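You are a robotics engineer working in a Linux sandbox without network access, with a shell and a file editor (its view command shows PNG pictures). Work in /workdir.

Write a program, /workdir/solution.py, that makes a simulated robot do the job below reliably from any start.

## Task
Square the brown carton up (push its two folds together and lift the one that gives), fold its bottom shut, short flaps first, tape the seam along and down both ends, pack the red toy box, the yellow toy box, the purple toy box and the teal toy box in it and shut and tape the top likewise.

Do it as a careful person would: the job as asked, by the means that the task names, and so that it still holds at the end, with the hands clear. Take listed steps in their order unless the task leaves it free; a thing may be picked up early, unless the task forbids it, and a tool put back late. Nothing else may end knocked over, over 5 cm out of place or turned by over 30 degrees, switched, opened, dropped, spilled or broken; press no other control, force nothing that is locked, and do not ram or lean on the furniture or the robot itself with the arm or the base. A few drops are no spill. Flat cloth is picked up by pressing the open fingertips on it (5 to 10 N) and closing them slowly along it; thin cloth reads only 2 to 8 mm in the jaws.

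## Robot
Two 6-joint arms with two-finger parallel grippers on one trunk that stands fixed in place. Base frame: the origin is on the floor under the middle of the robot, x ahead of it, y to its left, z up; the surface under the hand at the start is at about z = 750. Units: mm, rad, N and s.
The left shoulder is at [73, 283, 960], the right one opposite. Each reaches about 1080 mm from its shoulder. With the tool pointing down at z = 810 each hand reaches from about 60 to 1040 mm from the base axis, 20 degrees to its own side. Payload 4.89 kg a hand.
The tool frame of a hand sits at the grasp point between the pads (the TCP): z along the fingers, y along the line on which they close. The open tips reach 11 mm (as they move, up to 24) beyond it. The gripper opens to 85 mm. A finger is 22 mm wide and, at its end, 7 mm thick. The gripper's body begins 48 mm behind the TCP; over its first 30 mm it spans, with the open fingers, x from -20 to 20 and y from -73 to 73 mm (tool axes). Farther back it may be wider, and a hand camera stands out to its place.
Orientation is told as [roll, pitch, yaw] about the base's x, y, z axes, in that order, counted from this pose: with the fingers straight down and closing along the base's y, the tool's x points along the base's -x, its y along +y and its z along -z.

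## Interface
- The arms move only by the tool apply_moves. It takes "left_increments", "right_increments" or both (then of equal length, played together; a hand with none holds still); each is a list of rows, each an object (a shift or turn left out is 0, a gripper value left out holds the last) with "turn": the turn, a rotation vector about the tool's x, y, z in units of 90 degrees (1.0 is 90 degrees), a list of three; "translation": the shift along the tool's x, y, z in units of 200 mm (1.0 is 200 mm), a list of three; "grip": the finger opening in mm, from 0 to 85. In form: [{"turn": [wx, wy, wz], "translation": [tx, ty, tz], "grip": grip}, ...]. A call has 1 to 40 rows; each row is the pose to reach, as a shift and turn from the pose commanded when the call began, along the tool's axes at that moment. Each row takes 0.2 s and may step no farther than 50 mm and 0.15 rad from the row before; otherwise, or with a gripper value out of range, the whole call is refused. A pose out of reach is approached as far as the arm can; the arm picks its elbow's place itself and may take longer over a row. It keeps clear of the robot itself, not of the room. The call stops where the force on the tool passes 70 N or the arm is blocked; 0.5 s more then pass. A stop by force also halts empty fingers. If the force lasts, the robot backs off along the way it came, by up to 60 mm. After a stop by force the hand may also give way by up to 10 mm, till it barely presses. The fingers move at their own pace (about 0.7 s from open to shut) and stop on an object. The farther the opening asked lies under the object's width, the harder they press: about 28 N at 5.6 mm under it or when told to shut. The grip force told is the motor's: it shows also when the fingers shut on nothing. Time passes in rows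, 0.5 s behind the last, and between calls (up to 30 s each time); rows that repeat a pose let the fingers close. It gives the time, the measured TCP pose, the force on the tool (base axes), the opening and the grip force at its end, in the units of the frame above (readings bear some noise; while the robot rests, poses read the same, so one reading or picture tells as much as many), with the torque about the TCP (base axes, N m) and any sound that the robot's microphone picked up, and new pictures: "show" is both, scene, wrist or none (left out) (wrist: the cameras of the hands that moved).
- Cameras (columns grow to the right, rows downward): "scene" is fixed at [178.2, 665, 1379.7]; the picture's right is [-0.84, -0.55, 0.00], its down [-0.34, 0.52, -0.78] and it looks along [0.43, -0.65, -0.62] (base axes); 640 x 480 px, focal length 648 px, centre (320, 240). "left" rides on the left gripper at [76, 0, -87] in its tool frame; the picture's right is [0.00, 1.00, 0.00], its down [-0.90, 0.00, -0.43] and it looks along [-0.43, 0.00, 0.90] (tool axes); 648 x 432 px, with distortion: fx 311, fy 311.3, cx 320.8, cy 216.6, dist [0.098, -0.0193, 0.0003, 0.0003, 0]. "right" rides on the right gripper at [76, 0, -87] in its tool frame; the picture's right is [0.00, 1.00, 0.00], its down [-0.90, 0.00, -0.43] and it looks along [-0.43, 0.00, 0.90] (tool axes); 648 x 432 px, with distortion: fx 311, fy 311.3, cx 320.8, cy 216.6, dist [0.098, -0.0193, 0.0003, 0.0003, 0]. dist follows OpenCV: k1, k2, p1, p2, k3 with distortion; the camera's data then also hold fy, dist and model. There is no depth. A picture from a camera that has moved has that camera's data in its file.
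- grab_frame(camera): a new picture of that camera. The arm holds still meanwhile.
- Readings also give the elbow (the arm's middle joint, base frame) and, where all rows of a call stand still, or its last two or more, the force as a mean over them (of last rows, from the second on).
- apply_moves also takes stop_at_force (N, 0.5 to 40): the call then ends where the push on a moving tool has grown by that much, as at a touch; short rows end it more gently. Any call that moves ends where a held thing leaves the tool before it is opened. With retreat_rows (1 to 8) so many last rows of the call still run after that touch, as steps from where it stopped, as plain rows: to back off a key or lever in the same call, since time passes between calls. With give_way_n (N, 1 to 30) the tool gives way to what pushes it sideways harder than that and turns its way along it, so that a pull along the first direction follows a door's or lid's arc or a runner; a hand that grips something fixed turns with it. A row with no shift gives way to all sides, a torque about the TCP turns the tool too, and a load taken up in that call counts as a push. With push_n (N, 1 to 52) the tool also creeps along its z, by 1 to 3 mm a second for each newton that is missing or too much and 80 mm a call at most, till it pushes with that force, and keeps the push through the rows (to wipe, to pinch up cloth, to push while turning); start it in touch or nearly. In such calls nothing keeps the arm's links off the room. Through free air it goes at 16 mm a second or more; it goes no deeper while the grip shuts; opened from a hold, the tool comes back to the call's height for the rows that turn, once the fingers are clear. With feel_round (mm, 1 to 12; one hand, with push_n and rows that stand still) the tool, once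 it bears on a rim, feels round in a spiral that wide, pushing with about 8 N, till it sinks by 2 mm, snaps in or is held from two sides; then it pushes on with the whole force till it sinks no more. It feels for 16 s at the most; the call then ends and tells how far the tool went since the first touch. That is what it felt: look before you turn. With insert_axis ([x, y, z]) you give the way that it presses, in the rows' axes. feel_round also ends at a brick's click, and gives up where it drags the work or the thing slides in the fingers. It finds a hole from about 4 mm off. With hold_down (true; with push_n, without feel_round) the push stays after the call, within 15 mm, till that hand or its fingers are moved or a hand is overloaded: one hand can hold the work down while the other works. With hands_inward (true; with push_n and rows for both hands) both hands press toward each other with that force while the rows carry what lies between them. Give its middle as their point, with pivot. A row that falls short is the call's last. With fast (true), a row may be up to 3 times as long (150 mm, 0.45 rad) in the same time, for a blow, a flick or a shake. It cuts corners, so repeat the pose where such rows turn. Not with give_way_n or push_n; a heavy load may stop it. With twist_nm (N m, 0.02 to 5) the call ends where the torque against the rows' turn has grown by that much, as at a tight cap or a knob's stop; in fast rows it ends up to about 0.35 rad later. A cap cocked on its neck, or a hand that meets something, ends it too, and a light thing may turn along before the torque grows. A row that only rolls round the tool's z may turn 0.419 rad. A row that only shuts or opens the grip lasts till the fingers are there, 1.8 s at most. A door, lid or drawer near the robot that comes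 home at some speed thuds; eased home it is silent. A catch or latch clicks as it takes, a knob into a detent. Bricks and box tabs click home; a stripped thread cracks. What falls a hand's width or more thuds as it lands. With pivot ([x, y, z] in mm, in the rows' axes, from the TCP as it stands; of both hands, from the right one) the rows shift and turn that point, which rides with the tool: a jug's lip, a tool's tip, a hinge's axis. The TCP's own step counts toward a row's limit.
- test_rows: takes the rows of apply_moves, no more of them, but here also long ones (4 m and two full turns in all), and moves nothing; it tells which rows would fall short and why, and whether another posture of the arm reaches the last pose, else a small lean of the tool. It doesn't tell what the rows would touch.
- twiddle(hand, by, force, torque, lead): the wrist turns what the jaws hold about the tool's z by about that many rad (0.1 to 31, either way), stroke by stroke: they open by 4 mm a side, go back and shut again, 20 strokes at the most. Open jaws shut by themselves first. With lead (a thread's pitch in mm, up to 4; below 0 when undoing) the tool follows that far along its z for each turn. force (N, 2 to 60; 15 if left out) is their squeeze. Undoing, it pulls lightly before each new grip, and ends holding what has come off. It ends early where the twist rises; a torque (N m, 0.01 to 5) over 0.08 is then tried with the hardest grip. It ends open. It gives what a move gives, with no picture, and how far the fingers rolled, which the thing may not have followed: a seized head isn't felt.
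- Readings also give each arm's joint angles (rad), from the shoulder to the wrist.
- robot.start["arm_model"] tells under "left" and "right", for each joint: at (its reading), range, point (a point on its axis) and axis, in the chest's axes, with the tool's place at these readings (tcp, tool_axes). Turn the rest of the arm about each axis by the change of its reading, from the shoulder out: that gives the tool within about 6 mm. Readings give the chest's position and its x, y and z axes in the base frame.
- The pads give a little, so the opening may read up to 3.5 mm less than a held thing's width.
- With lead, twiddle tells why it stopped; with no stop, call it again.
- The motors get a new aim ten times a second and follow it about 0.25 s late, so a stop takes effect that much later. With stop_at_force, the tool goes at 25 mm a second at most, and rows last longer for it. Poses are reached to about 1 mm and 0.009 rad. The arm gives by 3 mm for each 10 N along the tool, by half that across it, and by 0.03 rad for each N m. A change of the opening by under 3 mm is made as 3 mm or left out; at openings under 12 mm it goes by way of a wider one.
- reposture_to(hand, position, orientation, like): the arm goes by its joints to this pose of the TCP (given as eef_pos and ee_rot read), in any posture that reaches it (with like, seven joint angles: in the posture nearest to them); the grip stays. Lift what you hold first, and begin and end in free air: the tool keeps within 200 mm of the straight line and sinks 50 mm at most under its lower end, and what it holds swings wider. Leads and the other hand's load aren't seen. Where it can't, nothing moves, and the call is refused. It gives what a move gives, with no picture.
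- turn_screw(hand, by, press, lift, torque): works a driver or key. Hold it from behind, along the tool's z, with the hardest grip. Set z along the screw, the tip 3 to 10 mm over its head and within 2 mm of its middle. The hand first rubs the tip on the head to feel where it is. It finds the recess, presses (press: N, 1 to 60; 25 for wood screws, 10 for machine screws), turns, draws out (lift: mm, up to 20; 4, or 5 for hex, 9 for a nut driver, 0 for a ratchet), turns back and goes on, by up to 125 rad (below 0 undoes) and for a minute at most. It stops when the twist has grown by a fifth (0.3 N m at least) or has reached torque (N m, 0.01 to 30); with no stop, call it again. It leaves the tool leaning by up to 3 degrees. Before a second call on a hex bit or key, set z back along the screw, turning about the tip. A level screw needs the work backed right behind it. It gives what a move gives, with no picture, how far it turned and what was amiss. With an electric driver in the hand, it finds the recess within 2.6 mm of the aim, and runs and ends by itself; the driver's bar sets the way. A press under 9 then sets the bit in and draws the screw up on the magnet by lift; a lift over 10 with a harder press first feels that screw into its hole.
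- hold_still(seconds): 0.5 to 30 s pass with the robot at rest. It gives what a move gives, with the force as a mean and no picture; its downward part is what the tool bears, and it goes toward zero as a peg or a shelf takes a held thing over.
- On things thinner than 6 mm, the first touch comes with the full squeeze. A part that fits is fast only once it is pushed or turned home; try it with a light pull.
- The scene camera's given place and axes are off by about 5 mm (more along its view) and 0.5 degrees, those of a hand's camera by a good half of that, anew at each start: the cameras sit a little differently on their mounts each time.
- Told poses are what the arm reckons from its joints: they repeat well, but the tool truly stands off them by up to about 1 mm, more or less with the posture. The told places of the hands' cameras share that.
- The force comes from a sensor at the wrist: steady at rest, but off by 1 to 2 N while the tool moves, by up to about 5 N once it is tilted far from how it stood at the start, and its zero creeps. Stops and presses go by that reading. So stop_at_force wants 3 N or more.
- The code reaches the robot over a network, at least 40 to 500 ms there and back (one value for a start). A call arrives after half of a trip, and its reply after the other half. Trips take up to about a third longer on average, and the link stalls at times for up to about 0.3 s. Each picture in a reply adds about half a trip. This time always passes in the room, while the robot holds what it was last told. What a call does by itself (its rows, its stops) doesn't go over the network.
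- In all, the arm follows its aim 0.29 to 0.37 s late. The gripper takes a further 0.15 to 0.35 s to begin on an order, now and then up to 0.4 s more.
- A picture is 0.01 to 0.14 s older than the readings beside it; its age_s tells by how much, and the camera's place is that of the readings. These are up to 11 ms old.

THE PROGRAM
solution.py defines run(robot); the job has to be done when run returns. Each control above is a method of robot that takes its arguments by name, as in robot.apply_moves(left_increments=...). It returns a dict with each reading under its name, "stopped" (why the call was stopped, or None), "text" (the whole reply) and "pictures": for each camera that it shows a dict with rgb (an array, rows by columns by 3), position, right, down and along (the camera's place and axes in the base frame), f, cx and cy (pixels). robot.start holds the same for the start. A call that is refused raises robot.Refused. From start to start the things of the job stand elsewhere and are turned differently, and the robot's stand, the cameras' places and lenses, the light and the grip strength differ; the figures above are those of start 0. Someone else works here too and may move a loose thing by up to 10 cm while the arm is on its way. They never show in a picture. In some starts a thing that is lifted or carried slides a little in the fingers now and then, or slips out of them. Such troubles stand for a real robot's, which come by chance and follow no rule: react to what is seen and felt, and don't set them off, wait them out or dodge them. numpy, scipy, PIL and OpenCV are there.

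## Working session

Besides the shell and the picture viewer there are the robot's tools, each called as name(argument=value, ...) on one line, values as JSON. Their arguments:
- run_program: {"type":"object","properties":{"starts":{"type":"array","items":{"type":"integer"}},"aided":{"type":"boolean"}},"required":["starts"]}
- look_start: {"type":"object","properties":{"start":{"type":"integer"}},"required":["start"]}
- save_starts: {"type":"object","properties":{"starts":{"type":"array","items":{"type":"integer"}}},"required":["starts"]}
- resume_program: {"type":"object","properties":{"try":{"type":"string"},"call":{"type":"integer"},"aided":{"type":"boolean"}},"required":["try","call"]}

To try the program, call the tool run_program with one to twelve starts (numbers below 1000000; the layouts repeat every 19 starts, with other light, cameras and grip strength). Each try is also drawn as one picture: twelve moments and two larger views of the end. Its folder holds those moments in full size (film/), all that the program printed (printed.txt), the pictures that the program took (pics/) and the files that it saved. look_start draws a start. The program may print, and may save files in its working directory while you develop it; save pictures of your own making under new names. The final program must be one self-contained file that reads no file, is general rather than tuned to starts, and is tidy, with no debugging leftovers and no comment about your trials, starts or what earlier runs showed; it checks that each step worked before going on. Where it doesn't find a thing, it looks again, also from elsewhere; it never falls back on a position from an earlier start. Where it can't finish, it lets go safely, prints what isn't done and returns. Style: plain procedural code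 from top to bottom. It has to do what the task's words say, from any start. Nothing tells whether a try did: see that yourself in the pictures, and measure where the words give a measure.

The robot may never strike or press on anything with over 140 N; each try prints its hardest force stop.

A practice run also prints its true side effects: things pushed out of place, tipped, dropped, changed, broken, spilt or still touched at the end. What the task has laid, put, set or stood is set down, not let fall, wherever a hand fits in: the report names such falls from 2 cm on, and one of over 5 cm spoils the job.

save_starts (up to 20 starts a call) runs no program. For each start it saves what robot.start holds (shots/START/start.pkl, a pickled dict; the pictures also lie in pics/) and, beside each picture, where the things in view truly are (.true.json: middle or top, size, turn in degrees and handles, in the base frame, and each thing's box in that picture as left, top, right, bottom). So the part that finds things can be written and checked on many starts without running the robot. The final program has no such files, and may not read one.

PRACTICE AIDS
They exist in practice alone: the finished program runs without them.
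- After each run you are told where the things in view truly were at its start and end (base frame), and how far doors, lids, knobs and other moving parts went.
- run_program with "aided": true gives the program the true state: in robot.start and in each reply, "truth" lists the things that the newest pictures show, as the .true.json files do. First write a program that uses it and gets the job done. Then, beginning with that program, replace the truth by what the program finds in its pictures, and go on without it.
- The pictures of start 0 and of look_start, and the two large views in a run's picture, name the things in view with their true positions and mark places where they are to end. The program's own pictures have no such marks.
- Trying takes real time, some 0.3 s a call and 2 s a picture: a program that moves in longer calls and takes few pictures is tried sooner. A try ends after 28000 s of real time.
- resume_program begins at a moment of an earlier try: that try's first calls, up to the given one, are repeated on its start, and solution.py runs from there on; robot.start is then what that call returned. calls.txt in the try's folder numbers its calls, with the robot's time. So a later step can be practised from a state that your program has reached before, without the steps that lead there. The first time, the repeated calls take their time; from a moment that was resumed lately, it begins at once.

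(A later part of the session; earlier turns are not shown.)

```bash
cd /workdir/src; ls -la; cat build.py; cat a_geo.py
```

```text
total 56
drwxr-xr-x  2 agent agent 4096 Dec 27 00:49 .
drwxr-xr-x 10 agent agent 4096 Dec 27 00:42 ..
-rw-r--r--  1 agent agent 6658 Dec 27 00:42 a_geo.py
-rw-r--r--  1 agent agent 9431 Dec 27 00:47 b_see.py
-rw-r--r--  1 agent agent  594 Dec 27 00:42 build.py
-rw-r--r--  1 agent agent 3931 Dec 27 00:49 c_arm.py
-rw-r--r--  1 agent agent 7953 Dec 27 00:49 d_act.py
-rw-r--r--  1 agent agent 3827 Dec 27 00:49 e_plan.py
-rw-r--r--  1 agent agent  306 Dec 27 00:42 t1.py
-rw-r--r--  1 agent agent 2679 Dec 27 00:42 z_dev.py
import sys,re
# build.py dev main.py | build.py final
mode=sys.argv[1]; import glob,os
os.chdir('/workdir/src')
parts=sorted(glob.glob('[a-h]_*.py'))
if mode=='dev': parts+=['z_dev.py']+sys.argv[2:]
out=[]
for p in parts:
    for l in open(p).read().split('\n')[:-1]:
        if mode=='final':
            l=re.sub(r'; peek\(.*\)  #D$','',l)
            if l.endswith('#D'): continue
            l=re.sub(r', tag=("[^"]*"|tag)','',l)
        out.append(l)
open('/workdir/solution.py','w').write('\n'.join(out)+'\n')
compile(open('/workdir/solution.py').read(),'s','exec'); print('ok',len(out))
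"""Square up a flat carton, tape its bottom, pack four toy boxes and tape its top.

Lengths are in mm and angles in degrees. Poses are 4 x 4 matrices in the base frame.
The carton's frame sits in the middle of its walls: x along the seam, from the left
end to the right one, y away from the robot, z up.
"""
import itertools

import cv2
import numpy as np
from scipy.optimize import minimize
from scipy.spatial import ConvexHull
from scipy.spatial.distance import cdist
from scipy.spatial.transform import Rotation

HANDS = ("left", "right")
X, Y, Z = np.eye(3)
TABLE = 750.0
TOOL_DOWN = np.diag([-1.0, 1.0, -1.0])

state = {}


class Trouble(Exception):
    """A step did not work."""


# ---------------------------------------------------------------- geometry

def vec(*parts):
    return np.array(parts, float)


def unit(v):
    return np.asarray(v, float) / np.linalg.norm(v)


def cos(angle):
    return np.cos(np.radians(angle))


def sin(angle):
    return np.sin(np.radians(angle))


def heading(angle):
    return vec(cos(angle), sin(angle), 0)


def bearing(v):
    return np.degrees(np.arctan2(v[1], v[0]))


def rot(axis, angle):
    return Rotation.from_rotvec(unit(axis) * np.radians(angle)).as_matrix()


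def pose(point=(0, 0, 0), axes=np.eye(3)):
    result = np.eye(4)
    result[:3, :3] = axes
    result[:3, 3] = point
    return result


def placed(x, y, z, yaw):
    return pose((x, y, z), rot(Z, yaw))


def axes_from(z, x):
    """Axes with the given z, and with x as near to the given one as can be."""
    z = unit(z)
    x = unit(x - z * (x @ z))
    return np.column_stack([x, np.cross(z, x), z])


def shifted(start, shift):
    return pose(start[:3, 3] + shift, start[:3, :3])


def carried(frame, points):
    return np.asarray(points, float) @ frame[:3, :3].T + frame[:3, 3]


def apart(a, b):
    """Distance and angle between two poses."""
    angle = Rotation.from_matrix(a[:3, :3].T @ b[:3, :3]).magnitude()
    return np.linalg.norm(b[:3, 3] - a[:3, 3]), np.degrees(angle)


def between(a, b, part):
    turn = Rotation.from_matrix(a[:3, :3].T @ b[:3, :3]).as_rotvec()
    axes = a[:3, :3] @ Rotation.from_rotvec(part * turn).as_matrix()
    return pose(a[:3, 3] + part * (b[:3, 3] - a[:3, 3]), axes)


def leaning(toward, tilt, camera):
    """Axes of a tool that points down, its wrist tilted toward one side."""
    return axes_from(-Z * cos(tilt) - toward * sin(tilt), camera)


def tip_reach(opening):
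    return np.sqrt(57.0 ** 2 - (opening / 2 - 6) ** 2) - 32.8


def touching(point, normal, axes, opening=0, finger=0):
    """Tool pose in which a fingertip meets a surface; finger -1 or 1 names one of the open pair."""
    half = vec(11, 3.5 if finger else 7, 0)
    middle = vec(0, finger * (opening / 2 + 3.5), tip_reach(opening))
    return pose(point - axes @ (middle - half * np.clip(4 * normal @ axes, -1, 1)), axes)


# ---------------------------------------------------------------- moving

def measured(hand):
    reply = state["reply"]
    return pose(reply[hand + "_eef_pos"], Rotation.from_euler("xyz", reply[hand + "_ee_rot"]).as_matrix() @ TOOL_DOWN)


def force(hand):
    reply = state["reply"]
    return np.array(reply.get(hand + "_mean force") or reply[hand + "_contact_force"], float)


def opening(hand):
    return state["reply"][hand + "_grip_width"]


def rows_through(ways, step, turn):
    """Cuts the hands' lists of poses into short rows that keep in step with each other."""
    legs = max(len(way) for way in ways.values())
    ways = {hand: [state[hand]] + way + way[-1:] * (legs - len(way)) for hand, way in ways.items()}
    rows = []
    for leg in range(legs):
        spans = [apart(way[leg], way[leg + 1]) for way in ways.values()]
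        count = max(1, int(np.ceil(max(max(d / step, a / turn) for d, a in spans) - 1e-6)))
        for i in range(1, count + 1):
            rows.append({hand: between(way[leg], way[leg + 1], i / count) for hand, way in ways.items()})
    return rows


def increment(hand, target, grip):
    change = np.linalg.inv(state[hand]) @ target
    row = {"translation": (change[:3, 3] / 200).tolist(),
           "turn": (Rotation.from_matrix(change[:3, :3]).as_rotvec() / (np.pi / 2)).tolist()}
    return row if grip is None else dict(row, grip=float(grip))


def move(left=None, right=None, grips=(None, None), step=40.0, turn=7.5, rest=0, **options):
    """Leads the hands through poses (one or a list for each) and tells whether a touch ended it."""
    tag = options.pop("tag", "")  #D
    grips = dict(zip(HANDS, grips))
    ways = {}
    for hand, way in zip(HANDS, (left, right)):
        if way is not None or grips[hand] is not None:
            ways[hand] = way if isinstance(way, list) else [state[hand] if way is None else way]
    rows = rows_through(ways, step, turn)
    rows += rows[-1:] * rest
    for _ in range(30):
        count = min(len(rows), 40, int(160 / turn))
        calls = {hand + "_increments": [increment(hand, row[hand], grips[hand]) for row in rows[:count]] for hand in ways}
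        reply = state["reply"] = state["robot"].apply_moves(**calls, **options)
        state["heard"] += reply["text"].partition("heard: ")[2].split("\n")[0] + " "
        state.update(rows[count - 1])
        stopped = reply["stopped"] or ""
        if stopped or "out of reach" in reply["text"]:
            state.update({hand: measured(hand) for hand in (HANDS if "measured one" in stopped else ways)})
        report(tag, ways, count == len(rows))  #D
        if "left the tool" in stopped:
            rows = rows[min(int(stopped.split("row ")[1].split()[0].strip(":")), count) - 1:]
            rows = rows_through({hand: [rows[0][hand]] for hand in ways}, step, turn) + rows[1:]
        elif stopped and "as was asked" in stopped:
            return True
        elif stopped or "out of reach" in reply["text"]:
            raise Trouble("an arm could not go its way")
        else:
            rows = rows[count:]
            if not rows:
                return False
    raise Trouble("an arm kept stopping")


def move_both(frame, pairs, **options):
    """Leads both hands through pairs of poses that are given in a thing's frame."""
    return move([frame @ pair[0] for pair in pairs], [frame @ pair[1] for pair in pairs], **options)


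def raised(target, height):
    return shifted(target, Z * max(0, height - target[2, 3]))


def travel(left=None, right=None, height=1070, **options):
    """Goes up, across and down."""
    ways = [None if target is None else [raised(state[hand], height), raised(target, height), target]
            for hand, target in zip(HANDS, (left, right))]
    return move(*ways, **options)
```

```bash
cd /workdir/src; cat b_see.py
```

```text
# ---------------------------------------------------------------- shapes

def block(low, high):
    return np.array(list(itertools.product(*zip(low, high))), float)


def disc(middle, radius):
    return np.array([middle + radius * heading(a) for a in range(0, 360, 15)])


def hinge(out):
    """Middle of the upper flap's hinge on the carton's side `out`."""
    return out * 111.5 + 47 * Z if out[0] else out * 76.5 + 50.5 * Z


def carton_shape(short=0, long=0, legs=True):
    """Walls and flaps, the upper flaps folded by these angles; legs: it stands on its other flaps."""
    parts = [] if legs else [block((-112, -77, -53), (112, 77, -50))]
    for out, angle, width in ((X, short, 71), (-X, short, 71), (Y, long, 106), (-Y, long, 106)):
        top, along = hinge(out), np.cross(Z, out)
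        foot = top * vec(1, 1, -1)
        edges = [(top, foot, width + 6), (top, top + 75 * (Z * cos(angle) - out * sin(angle)), width)]
        if legs:
            edges.append((foot, foot - 75 * Z, width))
        parts += [np.array([end + side * half * along for end in (a, b) for side in (-1, 1)]) for a, b, half in edges]
    return parts


def tube_shape(angle):
    """The carton lying open on a long wall, about the middle of its walls."""
    slant = vec(77 * cos(angle), 0, 77 * sin(angle))
    ring = [-111 * X - slant, 111 * X - slant, 111 * X + slant, -111 * X + slant]
    return [np.array([p + y * Y for p in (ring[i - 1], ring[i]) for y in (-125, 125)]) for i in range(4)]


FLAT_SHAPE = [block((-185, -125.5, 0), (185, 125.5, 7))]
TOY_SHAPE = [block((-26, -48, -20), (26, 48, 20))]
GUN_SHAPE = [disc(vec(31, 10, 27), 37), block((-153, -27, -15), (-34, -7, 15))]
LEAFLET_SLOPE = unit(vec(0, 136, 265))

# hue from, hue to, least and most saturation
COLOURS = {"red": (-18, 13, 0.25, 1), "yellow": (39, 58, 0.36, 1), "purple": (245, 290, 0.2, 1),
           "teal": (165, 198, 0.24, 1), "card": (20, 39, 0.28, 1), "tape": (18, 38, 0.6, 1), "print": (20, 42, 0.16, 1)}
TOYS = ("red", "yellow", "purple", "teal")


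# ---------------------------------------------------------------- seeing

def colour_cast(image):
    """The camera's colour of the grey that fills most of a wide view."""
    level = image.sum(2) + 1
    shares = image / level[..., None]
    lit = (level > np.percentile(level, 35)) & (level < 740)
    grey = np.median(shares[lit], 0)
    for _ in range(3):
        grey = np.median(shares[lit & (np.abs(shares - grey).max(2) < 0.02)], 0)
    return 3 * grey


def view_from(picture, camera):
    lens = np.array([[picture["f"], 0, picture["cx"]], [0, picture.get("fy", picture["f"]), picture["cy"]], [0, 0, 1]])
    image = np.asarray(picture["rgb"], np.float32)
    if picture.get("dist") is not None:
        image = cv2.undistort(image, lens, np.asarray(picture["dist"], float))
    image = cv2.GaussianBlur(image, (0, 0), 0.8)
    if camera not in state["casts"]:
        state["casts"][camera] = colour_cast(image)
    hue, saturation, value = cv2.split(cv2.cvtColor((image / state["casts"][camera]).astype(np.float32), cv2.COLOR_RGB2HSV))
    value /= np.percentile(value, 70)
    axes = np.column_stack([picture["right"], picture["down"], picture["along"]])
    place = pose(picture["position"], axes) @ pose(state["mounts"].get(camera, np.zeros(3)))
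    hidden = (value < 0.12) | ((value < 0.5) & (saturation < 0.25))
    return {"camera": place, "lens": lens, "hue": (hue + 60) % 360 - 60, "saturation": saturation, "seen": ~hidden}


def grab(camera):
    return view_from(state["robot"].grab_frame(camera=camera)["pictures"][camera], camera)


def pixels(view, points):
    rays = (points - view["camera"][:3, 3]) @ view["camera"][:3, :3] @ view["lens"].T
    return rays[..., :2] / np.maximum(rays[..., 2:], 10)


def point_at(view, pixel, height):
    ray = view["camera"][:3, :3] @ np.linalg.solve(view["lens"], [*pixel, 1])
    return view["camera"][:3, 3] + ray * (height - view["camera"][2, 3]) / min(ray[2], -0.05)


def coloured(view, colour):
    low, high, pale, strong = COLOURS[colour]
    mask = (view["hue"] > low) & (view["hue"] < high) & (view["saturation"] > pale) & (view["saturation"] <= strong)
    return (mask & view["seen"]).astype(np.uint8)


def patches(view, colour):
    """A colour's mask, with the print on the toy boxes filled in, and the middles of its largest patches."""
    mask = cv2.morphologyEx(coloured(view, colour), cv2.MORPH_OPEN, np.ones((2, 2), np.uint8), anchor=(0, 0))
    mask = np.roll(mask, (1, 1), (0, 1)) & coloured(view, colour)
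    count, labels, stats, middles = cv2.connectedComponentsWithStats(cv2.dilate(mask, np.ones((5, 5), np.uint8)))
    largest = [i for i in 1 + np.argsort(-stats[1:, cv2.CC_STAT_AREA])[:4] if stats[i, cv2.CC_STAT_AREA] > 150]
    if colour in TOYS:
        for i in largest:
            cv2.fillConvexPoly(mask, cv2.convexHull(cv2.findNonZero(mask * (labels == i))), 1)
    return mask, [middles[i] for i in largest]


def outline(view, frame, shape, corner, size):
    canvas = np.zeros(size[::-1], np.uint8)
    for part in shape:
        points = np.clip(pixels(view, carried(frame, part)) - corner, -2000, 2000)
        cv2.fillConvexPoly(canvas, cv2.convexHull(np.round(points * 16).astype(np.int32)), 255, cv2.LINE_AA, 4)
    return canvas


def match(view, mask, frame, shape):
    """How well a shape covers the mask, from 0 to 1; what is hidden or out of the picture counts a little against it."""
    edge = 200
    size = (mask.shape[1] + 2 * edge, mask.shape[0] + 2 * edge)
    drawn = outline(view, frame, shape, (-edge, -edge), size) > 127
    inside = drawn[edge:-edge, edge:-edge]
    ring = cv2.dilate(inside.astype(np.uint8), np.ones((13, 13), np.uint8)) > 0
    shown = (inside & view["seen"]).sum()
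    return (inside & (mask > 0)).sum() / (shown + (ring & ~inside & (mask > 0)).sum() + 0.6 * (drawn.sum() - shown) + 1)


def fit(view, mask, model, start, steps):
    """Adjusts a model's numbers till its outline lies on the mask; model(numbers) gives a frame and a shape."""
    frame, shape = model(start)
    spots = pixels(view, carried(frame, np.vstack(shape)))
    limit = np.array(mask.shape[::-1])
    low = np.clip(spots.min(0) - 45, 0, limit - 2).astype(int)
    high = np.clip(spots.max(0) + 45, low + 2, limit).astype(int)
    weights = cv2.GaussianBlur((2.0 * mask - 1) * (view["seen"] | (mask > 0)), (0, 0), 1.2)[low[1]:high[1], low[0]:high[0]]

    def cost(numbers):
        return -np.vdot(outline(view, *model(numbers), low, tuple(high - low)), weights)

    for scale in (1, 0.3):
        simplex = start + np.vstack([np.zeros(len(steps)), scale * np.diag(steps)])
        start = minimize(cost, start, method="Nelder-Mead", options={"initial_simplex": simplex, "xatol": 0.05, "fatol": 1e9, "maxfev": 250}).x
    return start, match(view, mask, *model(start))


def find(view, colour, shape, height, yaws, anchor=np.zeros(3)):
    """The best place of a shape in a view, as (match, frame); anchor: the middle of its largest patch of colour."""
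    mask, middles = patches(view, colour)
    best = (0.0, None)
    for middle in middles:
        point = point_at(view, middle, height + anchor[2])
        guesses = [np.r_[(point - rot(Z, yaw) @ anchor)[:2], yaw] for yaw in yaws]
        guess = max(guesses, key=lambda g: match(view, mask, placed(g[0], g[1], height, g[2]), shape))
        (x, y, yaw), quality = fit(view, mask, lambda n: (placed(n[0], n[1], height, n[2]), shape), guess, (12, 12, 6))
        if quality > best[0] and 100 < x < 1200 and abs(y) < 900:
            best = (quality, placed(x, y, height, yaw))
    return best


def find_flat(view):
    return find(view, "card", FLAT_SHAPE, TABLE, range(-165, -10, 15))


def find_toy(view, colour):
    return find(view, colour, TOY_SHAPE, TABLE + 20, range(0, 180, 15))


def find_gun(view):
    return find(view, "red", GUN_SHAPE, TABLE + 29, range(-180, 180, 15), vec(31, 10, 27))


def find_leaflet(views):
    """The leaflet's frame, from its two rows of four brown drawings on white."""
    def on_sheet(spots):
        return np.array([x * X - 96 * Y + up * LEAFLET_SLOPE for x, up in spots])

    columns = (-156, -52, 52, 156)
    drawn = on_sheet([(x + dx, up) for x in columns for dx in (-25, 0, 25) for up in (55, 85, 190, 215, 235)])
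    blank = on_sheet([(x, up) for x in range(-200, 201, 25) for up in (15, 140, 280)]
                     + [(x, up) for x in (-206, 206) for up in range(40, 260, 25)])

    def best_of(xs, ys, yaws, blur):
        maps = [np.pad(cv2.GaussianBlur(coloured(view, "print") * 1.0, (0, 0), blur), 1) for view in views]
        places = np.array([(x, y, TABLE) for x in xs for y in ys])
        results = []
        for yaw in yaws:
            score = 0
            for view, brown in zip(views, maps):
                for spots, weight in ((drawn, 1), (blank, -1.5)):
                    at = np.round(pixels(view, places[:, None] + spots @ rot(Z, yaw).T)).astype(int) + 1
                    score += weight * brown[at[..., 1].clip(0, brown.shape[0] - 1), at[..., 0].clip(0, brown.shape[1] - 1)].mean(1)
            results.append((score.max(), *places[score.argmax(), :2], yaw))
        return max(results)

    _, x, y, yaw = best_of(range(500, 1150, 15), range(-500, 400, 15), range(-140, -9, 7), 3)
    near = np.arange(-18, 19, 3)
    quality, x, y, yaw = best_of(x + near, y + near, yaw + near / 3, 1.5)
    return quality, placed(x, y, TABLE, yaw)
```

```bash
cd /workdir/src; cat c_arm.py d_act.py
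```

```text
# ---------------------------------------------------------------- room for the arms

def balls(start, end, radius, count):
    return np.c_[np.linspace(start, end, count), np.full(count, radius)]


def moved_balls(frame, spheres):
    return np.c_[carried(frame, spheres[:, :3]), spheres[:, 3]]


def gap(a, b):
    return (cdist(a[:, :3], b[:, :3]) - a[:, 3:] - b[:, 3]).min()


def gap_to_block(spheres, frame, half):
    beyond = np.abs((spheres[:, :3] - frame[:3, 3]) @ frame[:3, :3]) - half
    return (np.linalg.norm(np.maximum(beyond, 0), axis=1) + np.minimum(beyond.max(1), 0) - spheres[:, 3]).min()


HAND_BALLS = np.array([(0, side * y, z, r) for y, z, r in ((20, 0, 16), (40, -25, 20), (52, -65, 22), (20, -62, 24)) for side in (-1, 1)]
                      + [(0, 0, -112, 40), (0, 0, -145, 41), (-42, 0, -100, 25), (82, 0, -101, 27), (54, 0, -117, 22)], float)
GUN_BALLS = np.vstack([balls((139, -50, -16), (139, -50, 16), 14, 3), balls((-140, -17, 0), (-40, -17, 0), 20, 5),
                       [np.r_[vec(31, 10, 0) + 26 * heading(a), 33] for a in range(0, 360, 60)], [(100, -25, 0, 26)]])


def arm_at(hand, tool, load=None):
    """The arm as a heap of balls, and the room (in mm, or the like) that it has to its limits and to the robot."""
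    mirror = vec(1, -1 if hand == "left" else 1, 1)
    base, pointing, camera = vec(60, -420, 960), tool[:3, 2] * mirror, tool[:3, 0] * mirror
    wrist = tool[:3, 3] * mirror - 242 * pointing
    swing = bearing(wrist - base) - np.degrees(np.arcsin(min(1, 134 / np.linalg.norm((wrist - base)[:2]))))
    ahead, inward = heading(swing), heading(swing + 90)
    pitch = np.degrees(np.arctan2(-pointing @ ahead, -pointing[2]))
    link = ahead * cos(pitch) - Z * sin(pitch)
    knuckle = wrist - 100 * link
    out, up = (knuckle - base) @ ahead, knuckle[2] - base[2]
    span = np.hypot(out, up)
    bend = np.degrees(np.arccos(np.clip((span ** 2 - 425 ** 2 - 392 ** 2) / (2 * 425 * 392), -1, 1)))
    slant = np.degrees(np.arctan2(out, up) - np.arctan2(392 * sin(bend), 425 + 392 * cos(bend)))
    elbow = base + 425 * (ahead * sin(slant) + Z * cos(slant))
    roll = np.degrees(np.arccos(np.clip(-camera @ link, -1, 1)))
    sideways = np.degrees(np.arcsin(np.clip(abs(pointing @ inward), 0, 1)))
    mirror = np.r_[mirror, 1]
    upper = np.vstack([balls(base + 138 * inward, elbow + 138 * inward, 56, 9), balls(base - 140 * Z, base, 65, 3)]) * mirror
    fore = np.vstack([balls(elbow + 120 * inward, elbow, 58, 3), balls(elbow, knuckle - 127 * inward, 43, 9),
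                      balls(knuckle - 142 * inward, knuckle, 52, 4)]) * mirror
    end = np.vstack([np.vstack([balls(knuckle, wrist, 48, 3), balls(wrist, wrist + 105 * pointing, 42, 3)]) * mirror,
                     moved_balls(tool, HAND_BALLS)] + ([] if load is None else [load]))
    free = np.vstack([fore, end])
    mast = (np.hypot(free[:, 0] + 20, free[:, 1]) - free[:, 3] - 90).min()
    room = min(gap(end, upper), mast + 15, (158 - bend) * 6, 815 - span, (80 - sideways) * 5, (170 - roll) * 4)
    state["why"] = dict(own=gap(end, upper), mast=mast + 15, elbow=(158 - bend) * 6, far=815 - span, side=(80 - sideways) * 5, roll=(170 - roll) * 4)  #D
    return np.vstack([upper, free]), room


def room_at(left, right, things, gun=None):
    """The least room that the arms have in these poses; things: (frame, half size) of what stands about."""
    a, room_a = arm_at("left", left)
    why = {"L" + k: v for k, v in state["why"].items()}  #D
    b, room_b = arm_at("right", right, None if gun is None else moved_balls(gun, GUN_BALLS))
    why.update({"R" + k: v for k, v in state["why"].items()}, arms=gap(a, b))  #D
    both = np.vstack([a[12:], b[12:]])
    why.update({"thing%d" % i: gap_to_block(both, *t) + 10 for i, t in enumerate(things)}); state["why"] = min(why, key=why.get)  #D
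    return min([room_a, room_b, gap(a, b)] + [gap_to_block(both, *thing) + 10 for thing in things])


# ---------------------------------------------------------------- squaring up

SLIDE = 140.0


def top_fold(angle):
    """Where the right fold is, seen from the left one, when the short walls stand at this angle."""
    return vec(220 + 150 * cos(angle), 0, 2 + 150 * sin(angle))


def backstop(shift, angle=0):
    tilt = max(0, angle - 68)
    axes = leaning(-X, tilt, -X)
    return pose(vec(shift - 1, 0, 2 + 22 * sin(tilt)) - axes @ vec(-11, 0, 24), axes)


def fold_pusher(angle, squeeze=0, lift=0):
    fold = top_fold(angle)
    slope = np.degrees(np.arctan2(fold[2], fold[0])) + lift
    point = vec(-1, 0, 3) + (np.linalg.norm(fold) + 2 - squeeze) * vec(cos(slope), 0, sin(slope))
    axes = leaning(-X, slope, X)
    return pose(point - axes @ vec(-11, 0, 19), axes)


def corner_fork(angle, shift, rise=0):
    """The half open fingers set astride the upper right corner."""
    axes = leaning(X, min(25, (180 - angle) * 0.3), -Y)
    back = 45 * cos(25) + 45 * sin(25) * np.tan(np.radians(np.clip(90 - angle, 0, 25)))
    point = top_fold(angle) + vec(shift - back, 0, 1 + rise)
    return pose(point - axes @ vec(0, -np.sign(axes[0, 1]) * 22.5, tip_reach(45)), axes)


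def pop_open(fold):
    """Pushes the two folds together, lifts the right one and creases the tube; fold: the left fold's frame."""
    left, right = shifted(backstop(0), -6 * X), shifted(fold_pusher(0), 6 * X)
    travel(fold @ shifted(left, 50 * Z), fold @ shifted(right, 50 * Z), grips=(0, 0), tag="over folds")
    move_both(fold, [(left, right)], step=8, tag="down")
    move_both(fold, [(backstop(0), fold_pusher(0, 6))], step=4, tag="in")
    lifts = [fold_pusher(2, 8, 4), fold_pusher(2, 20, 8.5), fold_pusher(2, 22, 10), fold_pusher(45)]
    move(right=[fold @ p for p in lifts], step=4, tag="pop")
    angles = (52, 60, 68, 75, 82, 90, 80, 68, 55, 42, 28)
    move_both(fold, [(backstop(0, a), fold_pusher(a)) for a in angles], step=14, tag="crease")
    move(right=[fold @ shifted(fold_pusher(28), 8 * X), fold @ shifted(fold_pusher(28), vec(8, 0, 70))], tag="off")


def bend_square(fold):
    """Bends the tube over to the left, so far that it springs back to square."""
    move(right=fold @ corner_fork(28, 14, 70), grips=(None, 45), tag="fork over")
    move(right=[fold @ corner_fork(28, 14), fold @ corner_fork(28, 0)], step=10, tag="fork")
    pairs = []
    for angle in np.linspace(28, 104, 11)[1:]:
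        shift = min(SLIDE, 160 * (cos(28) - cos(angle)))
        pairs.append((backstop(shift, angle), corner_fork(angle, shift, np.interp(angle, (75, 90), (1, -1)))))
    move_both(fold, pairs, step=8, tag="to 104"); peek()  #D
    away = shifted(pairs[-1][0], vec(-40, 0, 45))
    move(left=[fold @ away, fold @ shifted(away, vec(-130, 0, 160))], step=25, tag="left away")
    move(right=[fold @ corner_fork(a, SLIDE, -1) for a in (110, 116, 122, 127, 131, 133)], step=8, rest=2, tag="over"); peek()  #D
    back = [corner_fork(a, SLIDE, 4 + (133 - a) / 4) for a in (133, 122, 111, 100, 90)]
    move(right=[fold @ p for p in back + [corner_fork(90, SLIDE + 30, 90)]], step=10, tag="back"); peek()  #D


# ---------------------------------------------------------------- turning the carton

def clamp(roll, half):
    """Both hands with a fingertip on the middle of each end wall, rolled about the seam's direction."""
    turn = pose(axes=rot(X, -roll))
    return [turn @ touching(side * half * X, side * X, leaning(side * X, 47, -Y)) for side in (-1, 1)]


def turn_carton(start, end, first_roll, last_roll):
    """Carries the carton between the fingertips; a quarter roll brings its near side to the top."""
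    wide = clamp(first_roll, 135)
    travel(*[start @ shifted(p, 60 * Z) for p in clamp(first_roll, 150)], grips=(0, 0), tag="beside")
    move_both(start, [wide, clamp(first_roll, 119)], step=12, tag="near")
    move_both(start, [clamp(first_roll, 109)], step=4, rest=2, tag="squeeze"); peek()  #D
    ways = [[], []]
    for part in np.linspace(0, 1, 10):
        frame = between(start, end, part)
        angle = part * (last_roll - first_roll)
        if last_roll != first_roll:
            frame[2, 3] = TABLE + (start[2, 3] - TABLE) * cos(angle) + (end[2, 3] - TABLE) * sin(angle)
        for way, p in zip(ways, clamp(first_roll + angle, 109)):
            way.append(shifted(frame, 10 * Z) @ p)
    move(*ways, step=15, turn=5, tag="turn")
    move_both(shifted(end, -1 * Z), [clamp(last_roll, 109)], step=4, rest=2, tag="set down")
    move_both(end, [clamp(last_roll, 118)], step=5, tag="loose")
    move_both(end, [clamp(last_roll, 145), [shifted(p, 100 * Z) for p in clamp(last_roll / 2, 165)]], step=25, tag="free"); peek()  #D


# ---------------------------------------------------------------- folding the flaps

def on_flap(out, offset, angle, radius, axes, clear, opening=0, finger=0):
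    """A fingertip on the outer face of the flap that stands on the side `out`, folded by angle."""
    normal = out * cos(angle) + Z * sin(angle)
    point = hinge(out) + offset + radius * (Z * cos(angle) - out * sin(angle)) + (1.5 + clear) * normal
    return touching(point, normal, axes, opening, finger)


def on_left_flap(angle, clear=0):
    """The open left hand: one finger folds the left flap, the other comes down on the right one."""
    return on_flap(-X, -20 * Y, angle, np.interp(angle, (0, 90), (56, 65.5)), leaning(X, 0, -Y), clear, 85, -1)


def on_right_flap(angle, clear=0):
    return on_flap(X, 36 * Y, angle, 44, leaning(X, 25, -Y), clear)


def on_far_flap(angle, clear=0):
    return on_flap(Y, 72 * X, angle, 50, leaning(X, 25, -Y), clear)


def on_near_flap(angle, clear=0):
    return on_flap(-Y, -30 * X, angle, 50, leaning(-X, 25, -Y), clear)


def fold_flaps(box):
    """Folds both short flaps in, then both long ones, which keep the short ones down."""
    travel(box @ shifted(on_left_flap(0, 16), 45 * Z), box @ shifted(on_right_flap(0, 16), 55 * Z), grips=(85, 0), tag="over short")
    move_both(box, [(on_left_flap(0, 16), on_right_flap(0, 16))], step=15, tag="down")
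    pairs = [(on_left_flap(a), on_right_flap(min(92, 1.5 * a))) for a in np.linspace(0, 90, 13)]
    move_both(box, pairs, step=10, rest=2, tag="short"); peek()  #D
    way = [shifted(on_right_flap(92), vec(25, 0, 110)), shifted(on_far_flap(0, 14), 55 * Z), on_far_flap(0, 14)]
    move(right=[box @ p for p in way], step=20, tag="to far"); peek()  #D
    move(right=[box @ on_far_flap(a) for a in np.linspace(0, 62, 7)], step=10, rest=2, tag="far"); peek()  #D
    move(left=box @ shifted(on_left_flap(90), 110 * Z), step=15, tag="left up"); peek()  #D
    move(box @ shifted(on_near_flap(0, 14), 55 * Z), box @ on_far_flap(80), grips=(0, None), step=20, tag="to near")
    move(left=box @ on_near_flap(0, 14), step=15, tag="down")
    move_both(box, [(on_near_flap(a), on_far_flap(max(80, a))) for a in np.linspace(0, 91, 10)], step=10, rest=2, tag="near"); peek()  #D
    pairs = [(on_near_flap(a), on_far_flap(a)) for a in (75, 60, 45, 30)]
    move_both(box, pairs + [[shifted(p, 80 * Z) for p in pairs[-1]]], step=15, tag="let go"); peek()  #D


# ---------------------------------------------------------------- taping

ROLLER = vec(139, -50, 0)
LID = 53.0


def gun_grasp(tilt=35):
    """The tool in the gun's frame. It leans back, as the gun's weight would turn it in the jaws anyway."""
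    turn = rot(Y, -tilt)
    return pose(vec(-50, -17, -14) + turn @ vec(-8, 0, 21), turn @ leaning(X, 0, -X))


def gun_at(along, height, angle):
    """The gun with its roller at this place of the seam; angle: of the handle over the way it goes."""
    forward = -vec(cos(angle), 0, sin(angle))
    axes = np.column_stack([forward, np.cross(Y, forward), Y])
    return pose(vec(along, 0, LID + height) - axes @ ROLLER, axes)


def straddle(along, height):
    """The open left hand with a fingertip on each long flap."""
    return touching(vec(along, 0, LID + height), Z, leaning(heading(210), 30, heading(210)), 85)
```

```bash
cd /workdir/src; cat e_plan.py z_dev.py t1.py; cat ../dev/p7.py; cat ../dev/last.sh; ls ../dev ..
```

```text
# ---------------------------------------------------------------- choosing places

LYING, STANDING, UPRIGHT = TABLE + 78, TABLE + 126, TABLE + 53


def at_height(frame, height):
    return shifted(frame, Z * (height - frame[2, 3]))


def obstacles(toys=True):
    leaflet = state["leaflet"] @ pose(-96 * Y + 150 * LEAFLET_SLOPE, axes_from(LEAFLET_SLOPE, X))
    things = [(leaflet, vec(210, 4, 152)), (state["gun"] @ pose(45 * X), vec(110, 62, 29)), (state["gun"] @ pose((-93, -17, 0)), vec(62, 12, 18))]
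    return things + [(state["toys"][name], vec(26, 48, 20)) for name in TOYS if toys]


def ground_room(box, depth, flat):
    """Room round a carton of this half depth; the table is known to be there between the things on it."""
    rim = np.vstack([np.linspace(a, b, 8) for a, b in itertools.combinations(block((-113, -depth, 0), (113, depth, 0))[::2], 2)])
    rim = np.c_[carried(at_height(box, TABLE + 15), rim), np.zeros(len(rim))]
    things = obstacles()
    known = [carried(frame, block(-half, half)) for frame, half in things] + [carried(flat, FLAT_SHAPE[0])]
    sides = ConvexHull(np.vstack(known)[:, :2]).equations
    feet = carried(box, block((-113, -78, 0), (113, 78, 0)))[:, :2]
    overhang = (feet @ sides[:, :2].T + sides[:, 2]).max()
    return min([gap_to_block(rim, *thing) + 10 for thing in things] + [30 - 2 * overhang])


def turn_room(start, end, roll, quarter):
    things = obstacles()
    poses = [[start @ p for p in clamp(roll, 150)], [end @ p for p in clamp(roll + quarter, 150)]]
    return min(room_at(*pair, things) for pair in poses)


def best_roll(start, end, quarter):
    """The hands' first roll that leaves most room for a turn of the carton, as (room, roll)."""
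    rolls = (-35, -45, -25, -55) if quarter else (15, 0, 30, -15, 45, -30)
    return max(((min(turn_room(start, end, roll, quarter), 60), roll) for roll in rolls), key=lambda option: option[0])


def work_room(place, enough):
    """The room for folding and taping at this place; gives up once it is under `enough`."""
    grasp, room = gun_grasp(37), 60
    for height in (STANDING, UPRIGHT):
        box, things = at_height(place, height), obstacles(height == STANDING)
        for hold, gun in ((68, gun_at(-135, -62, 88)), (68, gun_at(-100, 20, 88)), (-50, gun_at(135, -62, 42))):
            room = min(room, room_at(box @ straddle(hold, 0), box @ gun @ grasp, things[:1] + things[3:], box @ gun))
            if room < enough:
                return room
        for left, right in ((on_left_flap(0, 16), on_right_flap(0, 16)), (on_left_flap(90), on_far_flap(0, 14))):
            room = min(room, room_at(box @ left, box @ right, things) + 15)
        room = min(room, best_roll(box, box, 0)[0])
    return room


def flip_room(place, enough):
    lying = at_height(place, LYING)
    room = best_roll(lying, at_height(place, UPRIGHT), 90)[0]
    return room if room < enough else min(room, best_roll(at_height(place, STANDING), lying, 90)[0])


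def best_place(flat, yaws, depth, arms_room):
    """The place near the flat carton where the carton and the arms have most room."""
    best = (-1e9, None)
    shifts = sorted(itertools.product(range(-160, 161, 20), repeat=2), key=lambda shift: np.hypot(*shift))
    for (dx, dy), yaw in itertools.product(shifts, yaws):
        place = placed(flat[0, 3] + dx, flat[1, 3] + dy, TABLE, yaw)
        room = min(ground_room(place, depth, flat), 45)
        if room > best[0]:
            room = min(room, arms_room(place, best[0]))
        if room > best[0]:
            best = (room, place)
        if best[0] >= 45:
            break
    return best


def plan_places(flat):
    state["flip place"] = best_place(flat, (-90, -80, -100, -70, -110), 130, flip_room)[1]
    state["work place"] = best_place(flat, (-130, -120, -140, -150, -160), 80, work_room)[1]




# ---- development only
import builtins
np.set_printoptions(precision=1, suppress=True, linewidth=200)
def log(*a):
    with open("log.txt", "a") as f: builtins.print(*a, file=f)
TRUTH = {}
class Counted:
    def __init__(s, robot): s.r = robot; s.n = 0; s.start = robot.start; s.Refused = robot.Refused; s.note(robot.start)
    def note(s, r):
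        for t in r.get("truth") or []: TRUTH[t["name"]] = dict(t, at=s.n)
    def __getattr__(s, name):
        def call(**k):
            s.n += 1; r = getattr(s.r, name)(**k); s.note(r); return r
        return call
def begin(robot):
    state.update(robot=Counted(robot), reply=robot.start, heard="")
    state.update({h: measured(h) for h in HANDS})
def report(tag, hands=HANDS, last=True):
    r = state["reply"]
    known = ("time", "left_", "right_", "chest", "pictures", "truth", "left joints", "right joints", "stopped in", "hardest press", "stops so far")
    extra = [l for l in r["text"].split("\n") if l and not l.startswith(known)]
    if not (last or extra or r["stopped"]): return
    s = "#%d t%.0f %s" % (state["robot"].n, r["time"], tag)
    f = lambda v, p="%.0f": ",".join(p % x for x in v)
    for h in hands:
        M = measured(h); d, a = apart(M, state[h])
        s += " | %s %s%s F%s w%.0f" % (h[0].upper(), f(M[:3, 3]), " e%.0f/%.1f" % (d, a) if d > 2 or a > 0.8 else "", f(force(h), "%.1f"), opening(h))
    if r["stopped"]: s += " STOP " + str(r["stopped"]).replace("the force on the tool changed by as much as was asked", "touch").replace("stopped in ", "").replace("the commanded pose is now the measured one", "[sync]")[:150]
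    if extra: s += " TXT " + " / ".join(extra)[:300]
    log(s)
def peek(*cams):
    if not state.get("peek", True): return
    n0 = state["robot"].n
    for c in cams or ("scene", "left", "right"): state["robot"].grab_frame(camera=c)
    s = " ".join("%s%s=%d" % (n.split()[2][0], n.split()[3][0].upper(), t["now"]) for n, t in sorted(TRUTH.items(), key=lambda k: k[0].split()[::-1]) if "now" in t and t["at"] > n0 and (abs(t["now"]) > 2 or "wall" in n))
    log("      ", s, true_box(n0))
def true_box(n0=-1):
    """middle of the walls and yaw, from whatever walls were seen"""
    W = {n.split()[2]: np.array(t["centre"]) for n, t in TRUTH.items() if n.endswith("wall") and t["at"] > n0}
    c = TRUTH.get("brown carton")
    if c and c["at"] > n0: W["front"] = np.array(c["centre"])
    for a, b in (("left", "right"), ("front", "back")):
        if a in W and b in W: return (W[a] + W[b]) / 2, c and c["yaw"], c and c["tilt"]
    return W
def true_pose(name, z=None):
    t = TRUTH[name]; return placed(t["centre"][0], t["centre"][1], z or t["centre"][2], t["yaw"])
def run(robot):
    begin(robot)
    c = true_pose("brown carton", TABLE); fold = c @ pose(-110 * X)
    pop_open(fold); peek()
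    bend_square(fold)
    p = true_box()[0]
    lying = placed(p[0], p[1], 828, -90); box = placed(500, -190, 876, -130)
    turn_carton(lying, box, -35, 55)
    fold_flaps(box)
import pickle,time,glob
exec(''.join(open(f).read() for f in sorted(glob.glob('/workdir/src/[a-e]_*.py'))))
L=pickle.load(open('layouts.pkl','rb'))
G={2:(516,-671),3:(1016,-428),5:(466,-521),6:(466,-471),8:(416,-521),9:(416,-521),11:(516,-521),12:(466,-421),14:(566,-671),15:(516,-621),17:(566,-621),18:(466,-521)}
def setup(k):
    l=L[k]; state.update(leaflet=l['leaflet'],toys={c:l[c] for c in TOYS},gun=placed(*G[k],779,55 if k==3 else 10) if k in G else l['gun']); return l['flat']
f=lambda r:'%.0f@%.0f,%.0f,%.0f'%(r[0],*r[1][:2,3],bearing(r[1][:3,0]))
if __name__=='__main__':
  for k in range(19):
    flat=setup(k); t0=time.time()
    F=best_place(flat,(-90,-80,-100,-70,-110),130,flip_room); W=best_place(flat,(-130,-120,-140,-150,-160),80,work_room)
    tube=at_height(flat@pose((-185+SLIDE+105-50,0,0)),LYING)
    work_room(W[1],W[0]+.01); why=state['why']
    print(k,'flat',f((0,flat)),'F',f(F),'W',f(W),why,'g%.0f'%ground_room(W[1],80,flat),'first %.0f %d'%best_roll(tube,at_height(F[1],STANDING),90),'carry %.0f %d'%best_roll(at_height(F[1],UPRIGHT),at_height(W[1],UPRIGHT),0),'%.0fs'%(time.time()-t0),flush=True)
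#!/bin/bash
d=$(ls -d /workdir/runs/*/ | tail -1); echo $d; cat $d/log.txt | tail -${1:-200}; tail -8 $d/printed.txt; ls $d/pics | grep png | tr '\n' ' ' | tail -c ${2:-600}
..:
__pycache__
dev
pics
runs
shots
solution.py
src
start0
tab.py
view

../dev:
base.py
c1.py
c2.py
e1.py
e10.py
e11.py
e12.py
e13.py
e14.py
e15.py
e16.py
e17.py
e18.py
e19.py
e2.py
e20.py
e21.py
e3.py
e4.py
e5.py
e6.py
e7.py
e8.py
e9.py
flap.py
flip.py
fm.py
gun.py
last.sh
lay.py
layouts.pkl
mk.sh
model.py
mont.py
p1.py
p2.py
p3.py
p4.py
p5.py
p6.py
p7.py
probe_rows.pkl
sq.py
t.py
v1.py
vis.py
```

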